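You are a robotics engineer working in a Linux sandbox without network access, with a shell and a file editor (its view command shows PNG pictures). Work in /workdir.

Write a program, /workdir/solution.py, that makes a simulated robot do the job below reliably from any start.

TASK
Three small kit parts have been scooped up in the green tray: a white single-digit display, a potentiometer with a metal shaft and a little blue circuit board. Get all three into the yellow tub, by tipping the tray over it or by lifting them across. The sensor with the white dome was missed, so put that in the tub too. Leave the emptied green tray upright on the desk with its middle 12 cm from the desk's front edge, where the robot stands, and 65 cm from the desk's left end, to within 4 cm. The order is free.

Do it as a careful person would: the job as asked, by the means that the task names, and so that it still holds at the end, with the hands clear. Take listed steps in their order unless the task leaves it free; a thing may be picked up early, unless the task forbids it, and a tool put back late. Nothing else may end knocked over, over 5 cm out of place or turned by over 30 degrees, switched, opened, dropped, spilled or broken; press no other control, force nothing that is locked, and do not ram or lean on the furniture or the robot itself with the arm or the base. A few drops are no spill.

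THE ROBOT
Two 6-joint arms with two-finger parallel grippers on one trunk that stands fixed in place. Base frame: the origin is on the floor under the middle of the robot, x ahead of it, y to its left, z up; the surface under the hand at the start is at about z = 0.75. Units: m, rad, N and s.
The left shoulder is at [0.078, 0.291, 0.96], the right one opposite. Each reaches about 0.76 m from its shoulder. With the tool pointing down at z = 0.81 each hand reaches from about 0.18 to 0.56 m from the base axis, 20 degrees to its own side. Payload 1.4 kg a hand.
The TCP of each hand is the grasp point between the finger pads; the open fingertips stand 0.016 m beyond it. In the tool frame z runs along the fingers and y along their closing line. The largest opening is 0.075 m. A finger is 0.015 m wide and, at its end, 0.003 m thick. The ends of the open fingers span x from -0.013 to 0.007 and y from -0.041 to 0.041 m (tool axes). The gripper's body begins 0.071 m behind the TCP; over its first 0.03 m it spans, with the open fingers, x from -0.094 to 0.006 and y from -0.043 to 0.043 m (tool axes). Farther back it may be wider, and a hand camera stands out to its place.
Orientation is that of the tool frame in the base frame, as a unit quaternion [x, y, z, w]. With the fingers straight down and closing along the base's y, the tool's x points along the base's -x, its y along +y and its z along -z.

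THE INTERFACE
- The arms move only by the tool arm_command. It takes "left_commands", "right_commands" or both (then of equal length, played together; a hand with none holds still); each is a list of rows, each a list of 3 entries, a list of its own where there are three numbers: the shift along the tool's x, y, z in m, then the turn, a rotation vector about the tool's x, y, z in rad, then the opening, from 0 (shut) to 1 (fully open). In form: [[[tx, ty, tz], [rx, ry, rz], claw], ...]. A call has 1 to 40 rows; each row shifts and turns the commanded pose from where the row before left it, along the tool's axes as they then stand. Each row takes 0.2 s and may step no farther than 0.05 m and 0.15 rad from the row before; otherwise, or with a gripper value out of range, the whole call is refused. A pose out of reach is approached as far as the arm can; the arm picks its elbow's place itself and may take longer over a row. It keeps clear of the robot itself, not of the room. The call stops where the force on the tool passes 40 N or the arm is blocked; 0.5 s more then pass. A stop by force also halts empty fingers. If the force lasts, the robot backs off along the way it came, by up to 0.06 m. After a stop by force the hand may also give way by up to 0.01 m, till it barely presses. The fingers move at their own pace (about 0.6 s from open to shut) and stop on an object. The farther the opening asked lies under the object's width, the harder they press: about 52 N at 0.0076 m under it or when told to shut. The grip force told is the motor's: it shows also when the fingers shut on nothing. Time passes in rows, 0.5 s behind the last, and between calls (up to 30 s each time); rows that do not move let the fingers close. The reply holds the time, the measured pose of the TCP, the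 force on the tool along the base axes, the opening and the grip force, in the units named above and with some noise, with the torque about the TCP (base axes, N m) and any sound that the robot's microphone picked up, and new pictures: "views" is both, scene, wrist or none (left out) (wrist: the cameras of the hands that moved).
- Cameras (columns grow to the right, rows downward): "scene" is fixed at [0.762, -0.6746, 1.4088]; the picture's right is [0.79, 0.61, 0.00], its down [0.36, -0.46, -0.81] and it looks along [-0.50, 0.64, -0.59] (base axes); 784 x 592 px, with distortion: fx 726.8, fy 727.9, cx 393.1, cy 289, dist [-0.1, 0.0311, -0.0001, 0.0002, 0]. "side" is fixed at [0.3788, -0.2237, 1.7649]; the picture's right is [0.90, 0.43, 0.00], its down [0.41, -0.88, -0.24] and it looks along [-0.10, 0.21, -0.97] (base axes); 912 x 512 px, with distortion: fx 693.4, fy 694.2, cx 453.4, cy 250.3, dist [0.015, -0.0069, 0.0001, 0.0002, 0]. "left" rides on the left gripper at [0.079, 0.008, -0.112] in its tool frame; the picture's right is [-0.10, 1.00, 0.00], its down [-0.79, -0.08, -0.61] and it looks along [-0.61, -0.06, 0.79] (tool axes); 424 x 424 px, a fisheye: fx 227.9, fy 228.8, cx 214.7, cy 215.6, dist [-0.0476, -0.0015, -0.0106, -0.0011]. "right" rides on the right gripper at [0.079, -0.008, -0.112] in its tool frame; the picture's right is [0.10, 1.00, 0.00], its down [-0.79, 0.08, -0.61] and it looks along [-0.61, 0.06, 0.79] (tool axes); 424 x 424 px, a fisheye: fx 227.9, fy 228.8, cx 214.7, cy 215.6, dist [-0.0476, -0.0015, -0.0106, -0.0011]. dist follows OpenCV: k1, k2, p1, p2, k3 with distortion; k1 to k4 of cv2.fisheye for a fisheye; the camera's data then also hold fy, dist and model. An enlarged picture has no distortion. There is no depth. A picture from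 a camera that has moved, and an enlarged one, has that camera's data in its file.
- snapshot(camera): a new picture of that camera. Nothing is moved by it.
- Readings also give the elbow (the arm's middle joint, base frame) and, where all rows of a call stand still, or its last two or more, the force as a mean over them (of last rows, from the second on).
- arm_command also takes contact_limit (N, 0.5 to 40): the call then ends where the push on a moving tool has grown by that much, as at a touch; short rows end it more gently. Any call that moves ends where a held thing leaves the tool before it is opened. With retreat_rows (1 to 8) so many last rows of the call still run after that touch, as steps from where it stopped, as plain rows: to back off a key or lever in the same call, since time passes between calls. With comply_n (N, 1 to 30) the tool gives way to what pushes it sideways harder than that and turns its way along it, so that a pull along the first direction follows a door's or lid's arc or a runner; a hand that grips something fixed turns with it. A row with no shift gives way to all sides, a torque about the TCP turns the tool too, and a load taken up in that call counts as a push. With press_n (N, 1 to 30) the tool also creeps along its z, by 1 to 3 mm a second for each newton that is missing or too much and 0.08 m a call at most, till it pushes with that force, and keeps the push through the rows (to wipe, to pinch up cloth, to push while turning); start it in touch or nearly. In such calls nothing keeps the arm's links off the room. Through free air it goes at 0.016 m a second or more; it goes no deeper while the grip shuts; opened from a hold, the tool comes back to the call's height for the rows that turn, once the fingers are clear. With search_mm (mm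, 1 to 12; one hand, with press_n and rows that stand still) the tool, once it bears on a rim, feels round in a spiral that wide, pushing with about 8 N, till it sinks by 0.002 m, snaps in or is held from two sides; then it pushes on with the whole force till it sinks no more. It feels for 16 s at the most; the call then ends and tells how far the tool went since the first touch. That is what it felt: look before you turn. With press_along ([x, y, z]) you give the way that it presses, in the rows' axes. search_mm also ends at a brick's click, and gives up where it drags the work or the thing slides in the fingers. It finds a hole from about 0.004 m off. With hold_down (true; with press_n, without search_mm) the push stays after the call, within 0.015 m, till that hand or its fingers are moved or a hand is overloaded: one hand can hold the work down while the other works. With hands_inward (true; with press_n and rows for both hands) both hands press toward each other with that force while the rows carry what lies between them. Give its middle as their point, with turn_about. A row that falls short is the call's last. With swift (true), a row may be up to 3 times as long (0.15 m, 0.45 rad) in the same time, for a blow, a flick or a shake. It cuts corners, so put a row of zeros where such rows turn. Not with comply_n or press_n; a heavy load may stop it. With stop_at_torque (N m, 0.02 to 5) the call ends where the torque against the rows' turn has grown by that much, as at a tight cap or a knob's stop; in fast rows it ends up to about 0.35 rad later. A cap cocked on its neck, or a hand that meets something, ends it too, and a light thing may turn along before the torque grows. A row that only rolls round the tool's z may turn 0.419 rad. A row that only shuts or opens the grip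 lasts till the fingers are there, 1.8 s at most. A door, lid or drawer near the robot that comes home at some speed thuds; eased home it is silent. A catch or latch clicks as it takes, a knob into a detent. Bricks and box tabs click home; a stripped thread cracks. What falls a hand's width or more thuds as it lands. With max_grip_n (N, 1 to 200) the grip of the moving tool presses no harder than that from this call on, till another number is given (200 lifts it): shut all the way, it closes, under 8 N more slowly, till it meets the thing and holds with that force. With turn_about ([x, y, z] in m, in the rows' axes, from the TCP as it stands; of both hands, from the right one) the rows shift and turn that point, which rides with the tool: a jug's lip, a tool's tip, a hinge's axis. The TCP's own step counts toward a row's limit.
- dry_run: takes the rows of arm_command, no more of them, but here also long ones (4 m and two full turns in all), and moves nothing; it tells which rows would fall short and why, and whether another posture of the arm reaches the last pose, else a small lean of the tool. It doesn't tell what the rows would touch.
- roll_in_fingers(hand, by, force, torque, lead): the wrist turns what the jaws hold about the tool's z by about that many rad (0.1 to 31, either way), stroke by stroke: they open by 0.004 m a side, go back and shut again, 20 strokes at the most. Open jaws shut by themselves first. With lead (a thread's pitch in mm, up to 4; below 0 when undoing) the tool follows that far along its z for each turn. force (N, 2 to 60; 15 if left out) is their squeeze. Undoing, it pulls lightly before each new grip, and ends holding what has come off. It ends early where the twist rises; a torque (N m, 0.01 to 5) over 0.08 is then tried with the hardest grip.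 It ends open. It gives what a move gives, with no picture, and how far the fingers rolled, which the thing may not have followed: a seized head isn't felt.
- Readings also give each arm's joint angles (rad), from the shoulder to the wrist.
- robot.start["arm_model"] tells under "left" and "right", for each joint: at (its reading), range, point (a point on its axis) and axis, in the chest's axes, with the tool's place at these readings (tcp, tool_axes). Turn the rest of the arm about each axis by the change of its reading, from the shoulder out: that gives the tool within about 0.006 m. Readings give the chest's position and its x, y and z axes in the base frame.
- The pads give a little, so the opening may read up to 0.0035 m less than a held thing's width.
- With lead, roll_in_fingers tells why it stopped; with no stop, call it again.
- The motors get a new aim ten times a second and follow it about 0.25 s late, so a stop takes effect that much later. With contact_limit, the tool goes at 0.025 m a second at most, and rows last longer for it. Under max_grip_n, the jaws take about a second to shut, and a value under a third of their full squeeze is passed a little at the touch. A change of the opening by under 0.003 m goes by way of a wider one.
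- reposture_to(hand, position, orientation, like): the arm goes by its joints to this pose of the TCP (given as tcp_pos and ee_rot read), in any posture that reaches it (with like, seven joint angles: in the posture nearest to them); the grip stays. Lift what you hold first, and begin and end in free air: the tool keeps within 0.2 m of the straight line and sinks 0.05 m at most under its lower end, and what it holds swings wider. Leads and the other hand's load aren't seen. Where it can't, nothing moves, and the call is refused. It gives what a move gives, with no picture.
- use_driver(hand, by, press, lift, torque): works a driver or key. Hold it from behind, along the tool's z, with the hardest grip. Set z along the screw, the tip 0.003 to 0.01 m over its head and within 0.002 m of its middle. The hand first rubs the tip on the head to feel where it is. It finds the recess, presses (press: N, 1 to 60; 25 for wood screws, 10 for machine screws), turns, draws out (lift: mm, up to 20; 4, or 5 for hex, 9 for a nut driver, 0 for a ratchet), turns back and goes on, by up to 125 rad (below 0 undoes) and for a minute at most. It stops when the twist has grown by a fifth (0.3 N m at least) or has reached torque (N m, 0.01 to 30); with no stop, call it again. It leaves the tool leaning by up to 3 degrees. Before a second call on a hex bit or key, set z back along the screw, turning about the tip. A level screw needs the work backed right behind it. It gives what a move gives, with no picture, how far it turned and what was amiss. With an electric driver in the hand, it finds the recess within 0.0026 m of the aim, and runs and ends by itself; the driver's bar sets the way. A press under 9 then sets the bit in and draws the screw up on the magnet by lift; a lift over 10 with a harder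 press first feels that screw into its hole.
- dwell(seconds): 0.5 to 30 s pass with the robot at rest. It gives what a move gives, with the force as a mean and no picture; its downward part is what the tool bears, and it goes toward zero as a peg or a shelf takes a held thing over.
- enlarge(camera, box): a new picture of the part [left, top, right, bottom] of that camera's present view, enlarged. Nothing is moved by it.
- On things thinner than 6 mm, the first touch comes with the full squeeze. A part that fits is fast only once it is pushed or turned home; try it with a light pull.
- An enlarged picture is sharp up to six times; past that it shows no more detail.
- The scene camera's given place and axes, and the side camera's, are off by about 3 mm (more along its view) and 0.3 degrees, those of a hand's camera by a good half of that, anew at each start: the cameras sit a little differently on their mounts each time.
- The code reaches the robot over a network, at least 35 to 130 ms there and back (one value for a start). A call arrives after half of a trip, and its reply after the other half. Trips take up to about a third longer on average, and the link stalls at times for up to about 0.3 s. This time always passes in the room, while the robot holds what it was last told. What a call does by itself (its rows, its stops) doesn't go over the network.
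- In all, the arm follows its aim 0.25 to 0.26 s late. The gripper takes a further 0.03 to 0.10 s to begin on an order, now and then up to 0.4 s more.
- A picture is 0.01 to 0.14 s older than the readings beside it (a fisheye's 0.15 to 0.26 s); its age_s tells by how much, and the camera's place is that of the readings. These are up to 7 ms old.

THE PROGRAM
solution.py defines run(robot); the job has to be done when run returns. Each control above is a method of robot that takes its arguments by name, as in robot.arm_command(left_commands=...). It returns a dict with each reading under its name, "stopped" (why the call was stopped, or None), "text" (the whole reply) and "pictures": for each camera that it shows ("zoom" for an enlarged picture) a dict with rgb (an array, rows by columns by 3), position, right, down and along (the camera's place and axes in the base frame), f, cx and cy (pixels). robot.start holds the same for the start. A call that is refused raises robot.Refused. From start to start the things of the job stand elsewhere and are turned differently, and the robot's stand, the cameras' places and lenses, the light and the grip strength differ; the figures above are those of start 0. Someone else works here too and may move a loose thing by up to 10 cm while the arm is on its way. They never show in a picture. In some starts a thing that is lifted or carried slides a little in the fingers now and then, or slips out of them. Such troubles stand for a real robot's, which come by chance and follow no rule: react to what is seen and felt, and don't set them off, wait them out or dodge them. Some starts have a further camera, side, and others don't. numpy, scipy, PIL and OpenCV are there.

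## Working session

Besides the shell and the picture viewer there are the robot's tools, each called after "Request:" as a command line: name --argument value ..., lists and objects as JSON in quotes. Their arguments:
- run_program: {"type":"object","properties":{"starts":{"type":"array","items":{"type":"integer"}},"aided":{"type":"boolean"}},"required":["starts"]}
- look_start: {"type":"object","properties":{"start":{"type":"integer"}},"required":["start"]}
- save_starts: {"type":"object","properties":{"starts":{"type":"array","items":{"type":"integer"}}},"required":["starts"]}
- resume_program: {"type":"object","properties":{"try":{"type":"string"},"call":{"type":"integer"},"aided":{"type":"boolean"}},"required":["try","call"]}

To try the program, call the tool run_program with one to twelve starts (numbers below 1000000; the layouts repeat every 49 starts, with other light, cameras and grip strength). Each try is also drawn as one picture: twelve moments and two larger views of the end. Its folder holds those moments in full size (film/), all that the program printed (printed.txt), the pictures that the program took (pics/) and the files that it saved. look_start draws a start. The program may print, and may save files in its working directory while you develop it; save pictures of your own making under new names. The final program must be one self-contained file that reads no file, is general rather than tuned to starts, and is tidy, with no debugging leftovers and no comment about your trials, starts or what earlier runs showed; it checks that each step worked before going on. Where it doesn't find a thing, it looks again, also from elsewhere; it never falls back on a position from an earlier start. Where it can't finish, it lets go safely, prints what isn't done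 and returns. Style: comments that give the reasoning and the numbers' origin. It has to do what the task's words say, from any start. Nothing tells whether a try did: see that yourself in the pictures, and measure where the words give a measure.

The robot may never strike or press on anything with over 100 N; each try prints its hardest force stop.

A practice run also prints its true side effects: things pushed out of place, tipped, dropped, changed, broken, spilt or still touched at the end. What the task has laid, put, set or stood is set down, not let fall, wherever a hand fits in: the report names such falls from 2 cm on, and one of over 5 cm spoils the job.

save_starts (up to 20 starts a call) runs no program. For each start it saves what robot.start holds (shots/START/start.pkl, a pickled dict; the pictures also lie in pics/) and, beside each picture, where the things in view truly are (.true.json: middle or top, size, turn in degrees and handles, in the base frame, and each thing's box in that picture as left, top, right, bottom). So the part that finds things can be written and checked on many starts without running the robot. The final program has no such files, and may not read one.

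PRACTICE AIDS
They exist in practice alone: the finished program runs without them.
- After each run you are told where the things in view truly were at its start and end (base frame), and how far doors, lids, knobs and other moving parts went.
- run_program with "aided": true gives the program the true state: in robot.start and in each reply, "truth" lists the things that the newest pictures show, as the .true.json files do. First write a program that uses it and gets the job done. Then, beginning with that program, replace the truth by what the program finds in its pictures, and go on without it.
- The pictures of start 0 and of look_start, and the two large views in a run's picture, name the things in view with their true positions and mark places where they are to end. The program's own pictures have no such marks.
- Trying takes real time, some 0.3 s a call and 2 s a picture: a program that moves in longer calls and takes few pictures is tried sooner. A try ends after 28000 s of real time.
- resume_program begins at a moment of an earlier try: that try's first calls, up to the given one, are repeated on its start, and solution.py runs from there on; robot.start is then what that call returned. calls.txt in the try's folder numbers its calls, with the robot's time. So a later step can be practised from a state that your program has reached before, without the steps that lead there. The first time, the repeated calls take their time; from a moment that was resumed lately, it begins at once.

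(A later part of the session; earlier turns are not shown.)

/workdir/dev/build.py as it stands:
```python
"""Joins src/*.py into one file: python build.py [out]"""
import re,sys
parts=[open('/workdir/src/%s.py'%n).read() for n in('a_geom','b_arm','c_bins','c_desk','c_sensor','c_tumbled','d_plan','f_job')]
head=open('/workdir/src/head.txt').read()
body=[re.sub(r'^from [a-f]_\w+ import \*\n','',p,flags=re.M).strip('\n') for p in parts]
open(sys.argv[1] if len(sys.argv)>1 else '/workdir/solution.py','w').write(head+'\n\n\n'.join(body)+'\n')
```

```bash
cd /workdir; cat src/b_arm.py
```

```text
from a_geom import *


# ---------------------------------------------------------------- arms

# A finger's outline, measured from pictures of it: along the tool's z, where its slanted
# edge lies in x and how thick it is. Its straight edge runs along x = 0.006.
STATIONS = [-0.060, -0.050, -0.035, 0.0, 0.0145]
SLANTED_EDGE = [-0.095, -0.090, -0.055, -0.018, -0.006]
THICKNESS = [0.025, 0.021, 0.017, 0.006, 0.003]


class Trouble(Exception):
    """A step did not work; the job looks again and tries anew."""


class Chain:
    """One arm's kinematics in closed form, from the model that the robot gives.

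    The joints are a swivel, three parallel ones (shoulder, elbow, wrist pitch), the
    wrist's yaw and the tool's roll; the third of the seven readings never changes.
    """

    JOINTS = [0, 1, 3, 4, 5, 6]
    # Near a straight elbow the arm cannot be steered finely, and the force reckoned from
    # the motors is unsound and can stop it in free air. This much bend costs 7 mm of reach.
    LEAST_BEND = 0.33

    def __init__(self, model, chest):
        self.at = np.array(model['at'])[self.JOINTS]
        self.low, self.high = np.array(model['range'])[self.JOINTS].T
        self.points = np.array(model['point'])[self.JOINTS] + chest
        self.axes = np.array(model['axis'])[self.JOINTS]
        self.axes /= np.linalg.norm(self.axes, axis=1, keepdims=True)
        self.tcp = np.array(model['tcp']) + chest
        self.tool = Rotation.from_matrix(np.transpose(model['tool_axes'])).as_matrix()
        self.base, self.shoulder, elbow, pitch, yaw, roll = self.points
        along = self.tool[:, 2]
        wrist = roll + along * dot(yaw - roll, along)
        self.wrist_to_tcp = (self.tcp - wrist) @ self.tool
        self.upper, self.fore, self.neck = np.linalg.norm(
            [elbow - self.shoulder, pitch - elbow, wrist - pitch], axis=1)
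        self.zero = self._angles(self.tcp, self.tool)
        side = np.cross(UP, heading(self.zero[0]))
        natural = [UP, side, side, side, np.cross(wrist - pitch, side), along]
        self.signs = np.sign(dot(self.axes, np.array(natural)))
        self.low[2] = self.at[2] - self.zero[2] + self.LEAST_BEND

    def _angles(self, place, axes, least_bend=0.0):
        wrist = place - axes @ self.wrist_to_tcp - self.base
        swivel = np.arctan2(wrist[..., 1], wrist[..., 0])
        outward, along = heading(swivel), axes[..., 2]
        side = np.cross(UP, outward)
        pitch = np.arctan2(dot(along, outward), along[..., 2]) % (2 * np.pi)
        neck = outward * np.sin(pitch)[..., None] + UP * np.cos(pitch)[..., None]
        joint, shoulder = wrist - self.neck * neck, self.shoulder - self.base
        out = dot(joint, outward) - np.hypot(*shoulder[:2])
        up = joint[..., 2] - shoulder[2]
        squares, product = self.upper ** 2 + self.fore ** 2, 2 * self.upper * self.fore
        out = np.minimum(out, np.sqrt(abs(squares + product * np.cos(least_bend) - up ** 2)))
        bend = np.arccos(np.clip((out ** 2 + up ** 2 - squares) / product, -1, 1))
        lean = np.arctan2(out, up) - np.arctan2(self.fore * np.sin(bend),
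                                                self.upper + self.fore * np.cos(bend))
        across = np.cross(side, neck)
        yaw = np.arcsin(np.clip(dot(along, side), -1, 1))
        roll = np.arctan2(dot(np.cross(across, axes[..., 0]), along), dot(across, axes[..., 0]))
        return np.stack([swivel, lean, bend, pitch - lean - bend, yaw, roll], -1)

    def inverse(self, place, axes, error):
        """Readings for tool poses, if the joints truly stand `error` beyond them. A pose
        that is too far away keeps its height and is drawn in toward the shoulder."""
        angles = self._angles(place, axes, self.LEAST_BEND + 0.02 + error[2])
        middle = (self.low + self.high) / 2
        return middle + wrap(self.at + self.signs * (angles - self.zero) - error - middle)

    def bend(self, joints):
        return np.maximum(joints[..., 2] - self.at[2] + self.zero[2], 0.1)

    def forward(self, joints):
        place, axes = self.tcp, self.tool
        for index in reversed(range(6)):
            turn = rot(np.multiply.outer(joints[..., index] - self.at[index], self.axes[index]))
            place = self.points[index] + dot(turn, (place - self.points[index])[..., None, :])
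            axes = turn @ axes
        return place, axes


class Arm:
    """Moves one hand in true coordinates, in spite of friction and of wrong readings."""

    FULL_OPENING = 0.075
    # No weight takes up the play in the swivel's gear, so the arm trails that motor by this
    # much (rad): a thing 0.6 m away seems to jump by 3.4 mm when the motor turns back.
    BACKLASH = 0.0028
    # Friction holds each joint this far (rad) behind its aim, as aims and readings show.
    # The shoulder's grows with its load: by so much for each metre that the arm spans.
    FRICTION, FRICTION_BY_SPAN = np.array([0.003 + BACKLASH, 0.003, 0.006, 0.005, 0.005, 0.005]), 0.021
    # The readings err by an offset in each joint and a shift of the whole arm. These are
    # the likely sizes, which make up the 2 to 6 degrees that a hand is said to be off.
    LIKELY_ERROR = np.r_[np.radians([1.2, 1.2, 1.2, 3.5, 3.5, 4.0]), 0.010, 0.010, 0.010]
    # A fingertip's outline as its camera sees it: tool axes, y from the face of the pad.
    TIP_OUTLINE = np.array([(-19.1, 0, -1.4), (-5.6, 0, 14.2), (5.7, 0, 14.1),
                            (5.9, 2.4, 14.6), (4.6, 6.4, -1.4)]) / 1000

    def __init__(self, robot, side):
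        self.robot, self.side = robot, side
        self.outward = 1 if side == 'left' else -1
        self.reading = robot.start
        self.chain = Chain(robot.start['arm_model'][side], robot.start['chest position'])
        self.error, self.sightings, self.trail = np.zeros(9), [], 0.0
        self.aim = self.joints
        self.sense = np.zeros(6)
        self.opening = self.width
        self.eye = View(robot.start['pictures'][side])
        place, axes = self.read_pose
        self.eye.move(axes.T, -place, place)
        self.eye_error = np.zeros(3)

    @property
    def read_pose(self):
        return (np.array(self.reading[f'{self.side}_tcp_pos']),
                Rotation.from_quat(self.reading[f'{self.side}_ee_rot']).as_matrix())

    @property
    def motors(self):
        return np.array(self.reading[f'{self.side}_joint angles'])[Chain.JOINTS]

    @property
    def joints(self):
        return self.motors - self.trail * np.eye(6)[0]

    @property
    def width(self):
        return self.reading[f'{self.side}_width']

    @property
    def pose(self):
        """Where the tool truly is, as far as the error has been learnt."""
        place, axes = self.read_pose
        turn, shift = self._misreading()
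        return place + shift, turn @ axes

    def bearing(self, point):
        return np.arctan2(point[1] - self.chain.base[1], point[0] - self.chain.base[0])

    def span(self, point):
        return np.linalg.norm((point - self.chain.base)[:2])

    def _correction(self, joints, error):
        (read_place, place), (read_axes, axes) = self.chain.forward(
            np.array([joints, joints + error[:6]]))
        return axes @ read_axes.T, place + error[6:] - read_place

    def _misreading(self):
        return self._correction(self.motors, self.error - self.trail * np.eye(9)[0])

    def learn(self, turn, shift, doubt):
        """Take in that the tool truly lies turned and shifted by this much from `pose`."""
        known_turn, known_shift = self._correction(self.joints, self.error)
        self.sightings.append((self.joints, turn @ known_turn, known_shift + shift, doubt))

        def misfit(error):
            parts = [error / self.LIKELY_ERROR]
            for joints, seen_turn, seen_shift, sigma in self.sightings:
                model_turn, model_shift = self._correction(joints, error)
                parts.append(np.r_[rotvec(model_turn @ seen_turn.T),
                                   model_shift - seen_shift] / sigma)
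            return np.concatenate(parts)

        self.error = least_squares(misfit, self.error, x_scale=self.LIKELY_ERROR, max_nfev=4).x

    def solve(self, place, axes):
        """Joint readings for true poses, as near as the joints' ranges allow."""
        joints = self.chain.inverse(place - self.error[6:], axes, self.error[:6])
        return np.clip(joints, self.chain.low, self.chain.high)

    def spare(self, place, axes):
        """How far (rad) all joints are from their limits at true poses."""
        joints = self.solve(place, axes)
        return np.minimum(joints - self.chain.low, self.chain.high - joints).min(-1)

    def reaches(self, place, axes):
        """Whether poses leave the joints enough to spare for leading and settling them."""
        return self.spare(place, axes) > 0.09

    def poses(self, joints):
        place, axes = self.chain.forward(joints + self.error[:6])
        return place + self.error[6:], axes

    def _send(self, aims, **options):
        """Command these joint angles, one row each."""
        aims = np.clip(aims, self.chain.low - 0.05 * (np.arange(6) == 2), self.chain.high)
        for first in range(0, len(aims), 40):
            places, axes = self.chain.forward(np.vstack([self.aim, aims[first:first + 40]]))
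            rows = [[((places[k + 1] - places[k]) @ axes[k]).tolist(),
                     rotvec(axes[k].T @ axes[k + 1]).tolist(),
                     min(self.opening / self.FULL_OPENING, 1.0)] for k in range(len(places) - 1)]
            swivel = self.motors[0]
            self.reading = self.robot.arm_command(**{f'{self.side}_commands': rows}, **options)
            # A long way may have turned back, so there its last sense counts.
            turned = self.sense[0] if np.ptp(aims[:, 0]) > 0.03 else self.motors[0] - swivel
            self.trail = np.clip(self.trail + turned, -self.BACKLASH, self.BACKLASH)
            self.aim = aims[first + len(rows) - 1]
            if self.reading['stopped']:
                # After a stop the robot aims at the pose that it reads.
                self.aim, self.sense = self.motors, np.zeros(6)
                raise Trouble(f"the {self.side} arm was stopped: {self.reading['stopped']}")

    def follow(self, path, speed=0.18):
        """Go along a path of joint angles, gently at both ends, leading each joint by
        its friction. `speed` is the top speed in m/s; 1 rad of turning counts as 0.3 m."""
        places, axes = self.chain.forward(path)
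        turns = np.linalg.norm(rotvec(np.swapaxes(axes[:-1], 1, 2) @ axes[1:]), axis=1)
        # Almost straight, the elbow turns fast for little way, which reads as a large force.
        elbow = 0.04 * abs(np.diff(np.log(self.chain.bend(path))))
        steps = np.max([np.linalg.norm(np.diff(places, axis=0), axis=1), 0.3 * turns, elbow], 0)
        covered = np.r_[0, np.cumsum(steps + 1e-9)]
        marks = [0.0]
        while marks[-1] < covered[-1]:
            to_end = min(marks[-1], covered[-1] - marks[-1])
            marks.append(marks[-1] + min(0.2 * speed, 0.003 + 0.6 * to_end))
        targets = np.stack([np.interp(marks, covered, column) for column in path.T], -1)
        aims = [self.aim]
        for change, target in zip(np.diff(targets, axis=0), targets[1:]):
            self.sense = np.clip(self.sense + change / 0.002, -1, 1)
            aims += self._steps(aims[-1], target + self.sense * self._friction(target))
        self._send(aims[1:])

    def _friction(self, joints):
        span = self.span(self.chain.forward(joints)[0])
        return self.FRICTION + self.FRICTION_BY_SPAN * span * (np.arange(6) == 1)

    def anchor(self):
        """Rows are relative, so the record of the aim drifts. In free air the readings
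        tell where it must be."""
        self.aim = self.joints + self.sense * self._friction(self.joints)

    def _steps(self, first, last):
        """Rows from one aim to the next, within a row's limits of 0.05 m and 0.15 rad."""
        places, axes = self.chain.forward(np.array([first, last]))
        size = max(np.linalg.norm(places[1] - places[0]) / 0.045,
                   np.linalg.norm(rotvec(axes[0].T @ axes[1])) / 0.135)
        return list(np.linspace(first, last, int(size) + 2)[1:])

    def way(self, first, last):
        """Joint angles from one posture to another. The tool goes evenly in height, span
        and bearing, which keeps it off its own shoulder; where some of that is out of
        reach, the joints go evenly instead."""
        places, axes = self.poses(np.array([first, last]))
        swing = UP * (self.bearing(places[1]) - self.bearing(places[0]))
        near, far = places[0] - self.chain.base, (places[1] - self.chain.base) @ rot(swing)
        turn = rotvec(axes[0].T @ rot(-swing) @ axes[1])
        length = max(np.linalg.norm(places[1] - places[0]), 0.3 * abs(last - first).max())
        shares = np.linspace(0, 1, int(length / 0.006) + 3)[:, None]
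        swings = rot(shares * swing)
        between = (self.chain.base + dot(swings, (near + shares * (far - near))[:, None]),
                   swings @ axes[0] @ rot(shares * turn))
        path = self.solve(*between)
        if self.spare(*between)[1:-1].all() and abs(np.diff(path, axis=0)).max() < 0.25:
            return path
        return first + shares * (last - first)

    def glide(self, place, axes, speed=0.06):
        self.follow(self.way(self.joints, self.solve(place, axes)), speed)

    def rise(self, height):
        """Go straight up. After a touch the aim may lie far under its record, so this goes
        on until the readings confirm the height."""
        place, axes = self.pose
        for _ in range(4):
            if self.pose[0][2] > height - 0.01:
                break
            self.glide(np.r_[place[:2], height], axes)
            self.anchor()

    def nod(self, depth):
        """Lower the fingertips by turning the wrist alone, which costs no reach."""
        turn = 0.001 * np.eye(6)[3]
        sinking = self.poses(self.joints)[0][2] - self.poses(self.joints + turn)[0][2]
        self.follow(np.array([self.joints, self.joints + turn * depth / sinking]), 0.03)

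    def _missing(self, place, axes):
        """The turns of the joints that would bring the tool to a pose. A wrong angle counts
        by what it does over the hand's length, 0.2 m."""
        places, turned = self.poses(self.joints + 1e-4 * np.eye(7, 6, -1))
        rates = np.c_[places[1:] - places[0], 0.2 * rotvec(turned[1:] @ turned[0].T)] / 1e-4
        at, now = self.pose
        off = np.r_[place - at, 0.2 * rotvec(axes @ now.T)]
        # Near a straight elbow the joints would have to turn far for the last millimetre,
        # so what gains under 4 cm a radian is left undone.
        reluctance = np.full(6, 0.04)
        for _ in range(2):
            missing = np.linalg.solve(rates @ rates.T + np.diag(reluctance ** 2), rates @ off)
            # Turning back, the shoulder would jump across its wide band of friction, so
            # the other joints make up for it.
            if missing[1] * self.sense[1] < 0:
                reluctance[1] = 10.0
        return missing / max(1, abs(missing).max() / 0.03)

    def settle(self, place, axes, within=0.0015, tries=3):
        """Work off what friction has left; tells how far off the tool still is."""
        for _ in range(tries):
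            if np.linalg.norm(self.pose[0] - place) < within:
                break
            missing = self._missing(place, axes)
            # A joint that must turn back first has to cross its band of friction.
            turning = (abs(missing) > 0.0015) & (missing * self.sense <= 0)
            sense = np.where(turning, 0.7 * np.sign(missing), self.sense)
            step = 0.8 * missing + (sense - self.sense) * self._friction(self.joints)
            self.sense = sense
            self._send([self.aim + step / 2, self.aim + step])
        return np.linalg.norm(self.pose[0] - place)

    def fingers(self, opening, **options):
        """Open or shut; five rows of 0.2 s cover the jaws' delay and their travel."""
        self.opening = opening
        # A thing that shifts between the closing jaws stops the call, but not the jaws.
        for _ in range(3):
            with suppress(Trouble):
                self._send([self.aim] * 5, **options)
                break
        return self.width

    def camera(self, place, axes):
        """The hand camera's model for a pose of the tool."""
        view = copy(self.eye)
        view.move(axes, place, np.zeros(3))
        return view

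    def look(self, point=None, radius=None):
        """A picture from the hand: the whole view, or enlarged round a point."""
        # A picture is up to 0.26 s old, so the arm first rests for longer than that.
        self.reading = self.robot.dwell(seconds=0.5)
        box = None if point is None else self.camera(*self.pose).box_around(point, radius)
        view = take_picture(self.robot, self.side, box)
        turn, shift = self._misreading()
        view.move(turn, shift + self.pose[1] @ self.eye_error, self.read_pose[0])
        view.hand = self._shadow(view)
        return view

    def _shadow(self, view):
        """The pixels in which the hand itself shows, with 2 mm to spare."""
        place, axes = self.pose
        rays = view.rays(np.moveaxis(np.indices(view.size[::-1] // 2)[::-1], 0, -1) * 2) @ axes
        eye = (view.position - place) @ axes
        hand = rays[..., 2] < 0.05
        for z in np.linspace(-0.1, 0.016, 40):
            x, y, _ = np.moveaxis(eye + rays * (z - eye[2]) / np.maximum(rays[..., 2:], 0.05), -1, 0)
            if z < STATIONS[0]:
                hand |= (x < 0.016) & (abs(y) < 0.055)
            else:
                hand |= ((x < 0.008) & (x > np.interp(z, STATIONS, SLANTED_EDGE) - 0.002)
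                         & (abs(y) > self.width / 2 - 0.002)
                         & (abs(y) < self.width / 2 + np.interp(z, STATIONS, THICKNESS) + 0.002))
        return cv2.resize(np.float32(hand), view.size)

    def check_eye(self):
        """The camera sits up to 5 mm off its given place on the hand. Where the open
        fingertips show in its picture tells by how much."""
        place, axes = self.pose
        view = self.look(place + 0.012 * axes[:, 2], 0.048)
        view.move(axes.T, -place, place)
        light = ndimage.gaussian_filter(np.log(view.rgb.mean(-1) + 8), 0.5)
        shares = np.linspace(0.04, 0.96, 12)[:, None, None]
        edges = np.diff(self.TIP_OUTLINE, axis=0)
        points = (self.TIP_OUTLINE[:-1] + shares * edges + [0, self.width / 2, 0]).reshape(-1, 3)
        points, edges = (np.vstack([one, one * [1, -1, 1]])
                         for one in (points, np.tile(edges, (len(shares), 1))))
        normals = np.cross(edges, points - view.position)
        normals /= np.linalg.norm(normals, axis=1, keepdims=True)
        # Along the line of sight a shift shows less, so the steps are longer that way.
        sight = points.mean(0) - view.position
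        sight /= np.linalg.norm(sight)
        directions = np.array([np.cross([0, 1, 0], sight), [0, 1, 0], 2 * sight])
        shift = np.zeros(3)
        for step, count in ((0.0008, 7), (0.0002, 4)):
            steps = step * np.arange(-count, count + 1)
            shifts = shift + np.stack(grid(steps, steps, steps[2:-2]), -1) @ directions
            inside, outside = (view.sample(light, points - shifts[:, None] + side * normals)
                               for side in (-0.0005, 0.0005))
            contrast = np.tanh(2 * abs(inside - outside)).mean(1)
            shift = shifts[contrast.argmax()]
        if contrast.max() > 0.45:
            self.eye_error = self.eye_error + shift
            self.eye.position = view.position + shift
        return contrast.max() > 0.45
```

```bash
cd /workdir; cat src/d_plan.py
```

```text
from b_arm import *
from c_desk import *
from c_tumbled import *


# ---------------------------------------------------------------- keeping clear

PAD = np.array([-0.002, 0.0, 0.009])


def hand_shape(side):
    """Points on a shut hand in tool axes, each with the share of the half opening by which
    it moves along y and the room that it should have."""
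    points = []
    for z in np.r_[0.0145:-0.026:-0.004, -0.030:-0.061:-0.0075]:
        edge, thickness = np.interp(z, STATIONS, SLANTED_EDGE), np.interp(z, STATIONS, THICKNESS)
        for x in np.linspace(edge, 0.006, int((0.006 - edge) / 0.009) + 2):
            points += [(x, finger * y, z, finger) for finger in (1, -1) for y in (0, thickness)]
    # Nothing else may stand between the fingers either.
    points += [(x, 0, 0.0145, share) for x in (-0.005, 0.005) for share in np.linspace(-0.75, 0.75, 7)]
    x, y, z = grid(np.linspace(-0.094, 0.006, 8), np.linspace(-0.043, 0.043, 6), [-0.065, -0.1])
    points += list(zip(x, y, z, 0 * x))
    # The camera is a cube of 20 mm on a rod, 8 mm to the hand's own side.
    points += [(x, 0, -0.117, 0) for x in np.arange(0.02, 0.08, 0.01)]
    cube = np.stack(grid(*[[-0.01, 0.0, 0.01]] * 3), -1) @ rot([0, np.radians(37.6), 0])
    points += [(*point, 0) for point in cube + [0.085, 0.008 * side, -0.121]]
    points = np.array(points)
    # A wrong angle counts for more the farther a point is from the fingertips.
    room = np.interp(np.linalg.norm(points[:, :3] - PAD, axis=1), [0.0, 0.06], [0.004, 0.007])
    return points[:, :3], points[:, 3], room


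HANDS = {'left': hand_shape(1), 'right': hand_shape(-1)}


def tips_below(axes, opening):
    """How far the lowest corner of the fingertips lies under the TCP."""
    up = axes[..., 2, :]
    return (0.006 * abs(up[..., 0]) + (opening / 2 + 0.003) * abs(up[..., 1])
            - 0.0145 * up[..., 2])


def crowding(arm, obstacles, places, axes, openings, load=None):
    """For each pose, how much room (m) the hand and its load lack."""
    shape, shares, room = HANDS[arm.side]
    shape = np.tile(shape, (len(places), 1, 1))
    shape[..., 1] += np.multiply.outer(np.broadcast_to(openings, len(places)) / 2, shares)
    if load is not None:
        shape = np.concatenate([shape, np.tile(load, (len(places), 1, 1))], 1)
        room = np.r_[room, np.full(len(load), 0.006)]
    points, as_read = (at[:, None] + shape @ np.swapaxes(turned, 1, 2) for at, turned in (
        (places, axes), arm.chain.forward(arm.solve(places, axes))))
    # Going by its own readings, the robot will not bring a hand within 10 to 14 mm of itself.
    gap = np.minimum(robot_distance(as_read) - 0.008, points[..., 2] - DESK + 0.002)
    low = points[..., 2] < DESK + TUB.height + 0.015
    for obstacle in obstacles:
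        gap[low] = np.minimum(gap[low], obstacle.distance(points[low]))
    lack = np.maximum(room - gap, 0)
    # The sum tells a wall that cuts through the hand from one that only grazes it.
    return lack.max(1) + 0.03 * lack.sum(1)


def cheapest(costs, usable, extra):
    """The usable candidate with the least sum of its cost and a dearer `extra` cost,
    as (index, sum). Candidates that cannot win any more are not worked out."""
    order = np.flatnonzero(usable)[np.argsort(costs[usable])]
    best, least = None, np.inf
    for first in range(0, min(len(order), 6000), 150):
        batch = order[first:first + 150]
        if costs[batch[0]] >= least:
            break
        totals = costs[batch] + extra(batch)
        if totals.min() < least:
            best, least = batch[totals.argmin()], totals.min()
    return best, least


def travel(arm, obstacles, place, axes, load=None, speed=0.18, lifts=(0, 0.03, 0.06, 0.1, 0.16)):
    """Go to a pose by the lowest way that has room."""
    start = arm.poses(arm.joints)
    best, least = None, np.inf
    for lift in lifts:
        height = min(start[0][2], place[2]) + lift
        stops = [arm.joints]
        stops += [arm.solve(np.r_[at[:2], height], turned)
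                  for at, turned in (start, (place, axes)) if at[2] < height]
        stops.append(arm.solve(place, axes))
        path = np.vstack([arm.way(first, last) for first, last in zip(stops, stops[1:])])
        lack = crowding(arm, obstacles, *arm.poses(path), max(arm.width, arm.opening), load)
        excess = lack.max() - max(lack[0], lack[-1])
        if excess < least:
            best, least = path, excess
        if excess < 0.0005:
            break
    if least > 0.012:
        raise Trouble(f'the {arm.side} hand has no clear way')
    arm.follow(best, speed)
    arm.anchor()
    if np.linalg.norm(arm.pose[0] - arm.poses(best[-1])[0]) > 0.03:
        raise Trouble(f'the {arm.side} hand did not get where it was sent')


# ---------------------------------------------------------------- choosing poses

# Costs have no unit: 1 is a slight drawback, such as a millimetre of missing room.
Plan = namedtuple('Plan', 'cost place axes opening')
NO_PLAN = Plan(np.inf, None, None, None)
# The fingers run in to a grasp over the first length, and wait the second above its start.
RUN_IN, HOVER = 0.018, 0.028
# A load is lifted this far: 2 cm clear of the tub, the highest thing near.
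CARRY = TUB.height + 0.02


def shunned(axes, shun):
    """The cost of trying again along closing lines that have failed."""
    return sum(3 * (abs(axes[..., 1] @ failed) > np.cos(np.radians(12))) for failed in shun)


def plan_look(arm, obstacles, point, distance, unlike=()):
    """A pose from which the camera looks steeply down on a point, past the fingers, and if
    possible at 40 degrees to the lines of sight in `unlike`."""
    yaw, tilt, aside, ahead = grid(degrees(-90, 90, 10), degrees(-21, 72, 3),
                                   [0.04, 0.02, 0.0, -0.02], distance + np.array([0, 0.03, 0.07]))
    axes = tool_axes(arm.bearing(point) + yaw, tilt)
    target = np.stack([aside, 0 * aside, ahead], -1)
    places = point - dot(axes, target[:, None])
    sight = dot(axes, (target - arm.eye.position)[:, None])
    slant = np.arccos(-sight[:, 2] / np.linalg.norm(sight, axis=1))
    around = point + 0.04 * heading(degrees(0, 345, 15))
    hidden = 1 - past_beam((point - sight)[:, None], around).mean(1)
    costs = (10 * abs(slant - 0.2) + 8 * abs(yaw) + abs(tilt) + 50 * (0.04 - aside)
             + 20 * (ahead - distance) + 50 * hidden)
    for line in unlike:
        costs += 30 * np.maximum(np.radians(40) - np.arccos(np.minimum(unit(sight) @ line, 1)), 0)
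    usable = arm.reaches(places, axes) & (places[:, 2] > DESK + 0.075)
    best, cost = cheapest(costs, usable, lambda k: 1000 * crowding(
        arm, obstacles, places[k] - 0.015 * UP, axes[k], arm.FULL_OPENING))
    return NO_PLAN if best is None else Plan(cost, places[best], axes[best], arm.FULL_OPENING)


def plan_lookout(arm, front, points):
    """A high pose over the desk's front edge from which the camera sees two points."""
    bearing, span, height, turn, tilt = grid(degrees(-30, 80, 10), np.linspace(0.2, 0.55, 8),
                                             np.linspace(1.05, 1.2, 4), degrees(-45, 45, 15),
                                             degrees(-20, 20, 10))
    axes = tool_axes(front.inward + turn, tilt)
    places = arm.chain.base * [1, 1, 0] + span[:, None] * heading(bearing) + height[:, None] * UP
    sights = (points - places[:, None]) @ axes - arm.eye.position
    ahead, aside, down = np.moveaxis(sights * [-1, 1, 1], -1, 0)
    behind_fingers = (ahead > 0.45 * down) & (abs(aside) < 0.4 * down)
    near_border = np.maximum(np.arccos(unit(sights) @ arm.eye.axes[2]) - 0.8, 0)
    # High up and as far from one point as from the other, a wrong place matters least.
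    costs = (10 * abs(np.diff(np.log(dot(sights, sights)))[:, 0]) - 10 * height + abs(tilt) + abs(turn)
             + 10 * abs((places - front.point) @ heading(front.inward) - 0.15)
             + (5 * behind_fingers + 30 * near_border).sum(1))
    best = np.where(arm.spare(places, axes) > 0.2, costs, np.inf).argmin()
    # Shut, the fingers hide the least.
    return Plan(costs[best], places[best], axes[best], 0.004)


def best_plan(arm, obstacles, propose, axes, steps, load=None):
    """The cheapest plan that `propose` makes of a row of numbers. Each third of the grid
    with these `axes` gives its best row, which is then improved by about the given steps."""
    def lack(plans, k=slice(None)):
        return 1000 * crowding(arm, obstacles, plans.place[k], plans.axes[k], plans.opening[k], load)

    def score(rows):
        plans = propose(*rows.T)
        return -plans.cost - lack(plans)

    starts = []
    for rows in np.array_split(np.stack(grid(*axes), -1), 3):
        plans = propose(*rows.T)
        index, cost = cheapest(plans.cost, np.isfinite(plans.cost), partial(lack, plans))
        if index is not None:
            starts.append((cost, rows[index]))
    best = NO_PLAN
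    for cost, row in sorted(starts, key=lambda start: start[0]):
        # Climbing seldom takes more than two thirds off a cost.
        if cost < 3 * best.cost - 3:
            row, value = climb(score, row, np.diag(steps), rounds=8, count=200)
            if -value < best.cost:
                best = Plan(-value, *(field[0] for field in propose(*row[:, None])[1:]))
    return best


def plan_grasp(arm, obstacles, thing, shun=(), like=None):
    """A pinch across a small thing: if possible not along a closing line in `shun`, and
    with the tool's axes much `like` the given ones."""
    middle = thing.core
    narrowest = np.ptp(thing.cloud @ heading(degrees(0, 178, 2)).T, axis=0).min()

    def propose(yaw, tilt, roll, ahead, play, clear):
        # The play on either side and the tips' height cover the errors of sight and of aim.
        play, clear = np.clip(play, *thing.PLAY), np.clip(clear, 0.0, 0.002)
        axes = tool_axes(arm.bearing(middle) + yaw, tilt, roll)
        closing = axes[..., 1]
        low, high = (edge((thing.cloud - middle) @ closing.T, 0) for edge in (np.min, np.max))
        openings = np.minimum(high - low + 2 * play, arm.FULL_OPENING)
        forward = unit(np.cross(closing, UP))
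        upward = np.cross(forward, closing)
        places = middle + closing * (low + high)[:, None] / 2 + forward * ahead[:, None] - axes @ PAD
        sunk = thing.floor + clear + tips_below(axes, openings) - places[:, 2]
        places += upward * (sunk / upward[:, 2])[:, None]
        own = closing @ thing.axes
        slope = np.degrees(abs(np.arctan2(own[:, 2], np.hypot(own[:, 0], own[:, 1]))))
        askew = np.degrees(abs(wrap(np.arctan2(own[:, 1], own[:, 0]), np.pi / 2)))
        # Pads that do not reach some way past the thing's middle squeeze it away; under their
        # straight edge it is drawn nearer instead, so that edge needs 3 mm less.
        x, _, z = np.einsum('ni,nij->jn', middle - places, axes)
        cover = np.min([STATIONS[-1] - z, 0.009 - x, 0.75 * (x - np.interp(z, STATIONS, SLANTED_EDGE))], 0)
        # Pads hold best on flat sides and with a level closing line; the less they reach past
        # a thing, the less they can meet; at 15 degrees of lean their wedge stands upright.
        costs = (250 * (high - low - narrowest) + 0.12 * askew + 0.2 * slope
                 + 1e6 * np.maximum(0.0055 - cover, 0) ** 2 + 1000 * (thing.PLAY[1] - play + 0.002 - clear)
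                 + 150 * abs(ahead + 0.008) + 3 * abs(tilt - np.radians(15)) + 0.7 * abs(yaw)
                 + shunned(axes, shun))
        if like is not None:
            costs += 15 * np.linalg.norm(axes - like, axis=(1, 2))
        # The farthest things can only be had with the elbow at its limit.
        spare = arm.spare(places, axes)
        costs += np.where(spare > 0.025, 8 * np.maximum(0.25 - spare, 0), np.inf)
        return Plan(costs, places, axes, openings)

    return best_plan(arm, obstacles, propose,
                     (degrees(-105, 105, 7.5), degrees(0, 63, 3), degrees(-40, 40, 10),
                      [-0.007, -0.002, 0.003], [0.006], [0.002]), [0.06, 0.04, 0.06, 0.002, 0.001, 0.001])


def plan_release(arm, obstacles, tub, load, opening, taken=(), shun=()):
    """A pose that holds the load (points in tool axes) just over the tub's floor, away
    from the spots that are `taken` and, if possible, from the closing lines in `shun`."""
    # Where things lie already, the load stays a little higher, so as not to press on them.
    least_gap = 0.012 if taken else 0.007

    def propose(yaw, tilt, lean, along, across, gap):
        gap, facing = np.clip(gap, least_gap, 0.03), arm.bearing(tub.middle) + yaw
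        axes = rot(lean[:, None] * heading(facing)) @ tool_axes(facing, tilt)
        spots = tub.middle + heading(facing) * along[:, None] + heading(facing + np.pi / 2) * across[:, None]
        places = spots - axes @ load.mean(0)
        below = np.maximum(-(axes[:, 2] @ load.T).min(1), tips_below(axes, opening))
        places[:, 2] = DESK + WALL + gap + below
        # From 2 cm on, a thing is dropped rather than set down.
        costs = (3 * abs(tilt - np.radians(15)) + 0.7 * abs(yaw) + 5 * abs(lean) + 200 * (gap - least_gap)
                 + 800 * np.maximum(gap - 0.016, 0) + shunned(axes, shun))
        for spot in taken or [tub.middle]:
            costs += 100 * np.maximum(0.025 - np.linalg.norm(spots - spot, axis=1), 0)
        usable = arm.reaches(places, axes) & arm.reaches(places + CARRY * UP, axes)
        # The fingers are made wider than they are, to keep them well off the walls.
        return Plan(np.where(usable, costs, np.inf), places, axes, np.full(len(yaw), opening + 0.004))

    plan = best_plan(arm, [*obstacles, Hollow(tub)], propose,
                     (degrees(-105, 105, 10), degrees(-10, 50, 10), degrees(-15, 15, 15),
                      [-0.016, -0.008, 0.0, 0.01], [-0.008, 0.0, 0.008], [0.014]),
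                     [0.1, 0.08, 0.08, 0.004, 0.004, 0.003], load)
    return plan._replace(opening=opening)


def plan_nearer(arm, obstacles, grasp, middle):
    """The nearest pose, as high and as steep as a grasp, that stands the thing with this
    middle on bare wood, well within reach and with 4 cm of room round it."""
    def propose(span, swing, twist):
        turns = rot((swing + twist)[:, None] * UP)
        spots = arm.chain.base * [1, 1, 0] + span[:, None] * heading(arm.bearing(middle) + swing) + middle[2] * UP
        places, axes = spots + turns @ (grasp.place - middle), turns @ grasp.axes
        costs = 20 * np.linalg.norm(spots - middle, axis=1) + 10 * abs(swing) + abs(twist)
        usable = (0.35 < span) & (span < 0.6) & arm.reaches(places, axes) & arm.reaches(places + HOVER * UP, axes)
        return Plan(np.where(usable, costs, np.inf), places, axes, np.full(len(span), grasp.opening))

    room = np.vstack([middle + radius * heading(degrees(0, 345, 15)) for radius in (0.012, 0.023, 0.034)])
    return best_plan(arm, obstacles, propose, (np.linspace(0.36, 0.58, 12), degrees(-40, 40, 4), degrees(-30, 30, 15)),
                     [0.01, 0.03, 0.1], (room - 0.005 * UP - grasp.place) @ grasp.axes)


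def plan_shift(arm, obstacles, contents, tray, goal):
    """Where to pinch a wall of the tray and where to set it down, as two plans."""
    opening = 0.020
    wall, slide, flip, tilt, turn, goal_x, goal_y = grid(
        np.arange(4), [-0.025, 0.0, 0.025], [0, np.pi], degrees(0, 54, 3), degrees(-30, 30, 15),
        [-0.012, 0.0, 0.012], [-0.012, 0.0, 0.012])
    normal = tray.yaw + wall * np.pi / 2
    yaw = normal + np.pi / 2 + flip
    grips = (heading(normal) * (tray.half[wall % 2] - WALL / 2)[:, None]
             + heading(normal + np.pi / 2) * slide[:, None])
    axes, end_axes = tool_axes(yaw, tilt), tool_axes(yaw + turn, tilt)
    places = tray.middle + grips - axes @ PAD
    # The tips go 15 mm down the 22 mm of the wall's inside.
    places[:, 2] = tray.middle[2] - 0.015 + tips_below(axes, opening)
    goals = np.stack([goal[0] + goal_x, goal[1] + goal_y, 0 * turn + tray.middle[2]], -1)
    ends = goals + dot(rot(turn[:, None] * UP), (places - tray.middle)[:, None])
    costs = (3 * abs(tilt - np.radians(15)) + 4 * abs(turn) + 60 * abs(slide) + (wall % 2 == 0)
             + 300 * np.hypot(goal_x, goal_y) + 0.7 * abs(wrap(yaw - arm.bearing(tray.middle))))
    usable = np.all([arm.reaches(at + lift * UP, turned) for lift in (0, RUN_IN + HOVER)
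                     for at, turned in ((places, axes), (ends, end_axes))], 0)
    rim = tray.rim()[0] - tray.middle

    def lack(k):
        outline = goals[k, None] + rim @ np.swapaxes(rot(turn[k, None] * UP), 1, 2) - 0.015 * UP
        gap = np.min([obstacle.distance(outline).min(1) for obstacle in obstacles], 0)
        return (1000 * crowding(arm, obstacles + contents, places[k], axes[k], opening)
                + 1000 * crowding(arm, obstacles, ends[k], end_axes[k], opening)
                + 300 * np.maximum(0.02 - gap, 0))

    best, cost = cheapest(costs, usable, lack)
    if best is None:
        return NO_PLAN, NO_PLAN
    return (Plan(cost, places[best], axes[best], opening),
            Plan(cost, ends[best], end_axes[best], opening))
```

```bash
cd /workdir; sed -i '/from scipy.spatial import cKDTree/d' src/a_geom.py; sed -i 's/trials/samples/g' src/a_geom.py; grep -n "samples" src/a_geom.py; python dev/build.py; python /tmp/unused.py; python -c "import solution; print('ok')"; cp solution.py /tmp/final_062.py; rm -rf /tmp/src_062; cp -r src /tmp/src_062; md5sum solution.py
```

```text
56:        samples = np.vstack([best[0], middle, random.multivariate_normal(middle, scatter, count)])
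57:        values = score(samples)
58:        best = samples[np.argsort(-values)[:count // 10]]
[]
ok
8a62da02c5a15833e708395f798dcff0  solution.py
```

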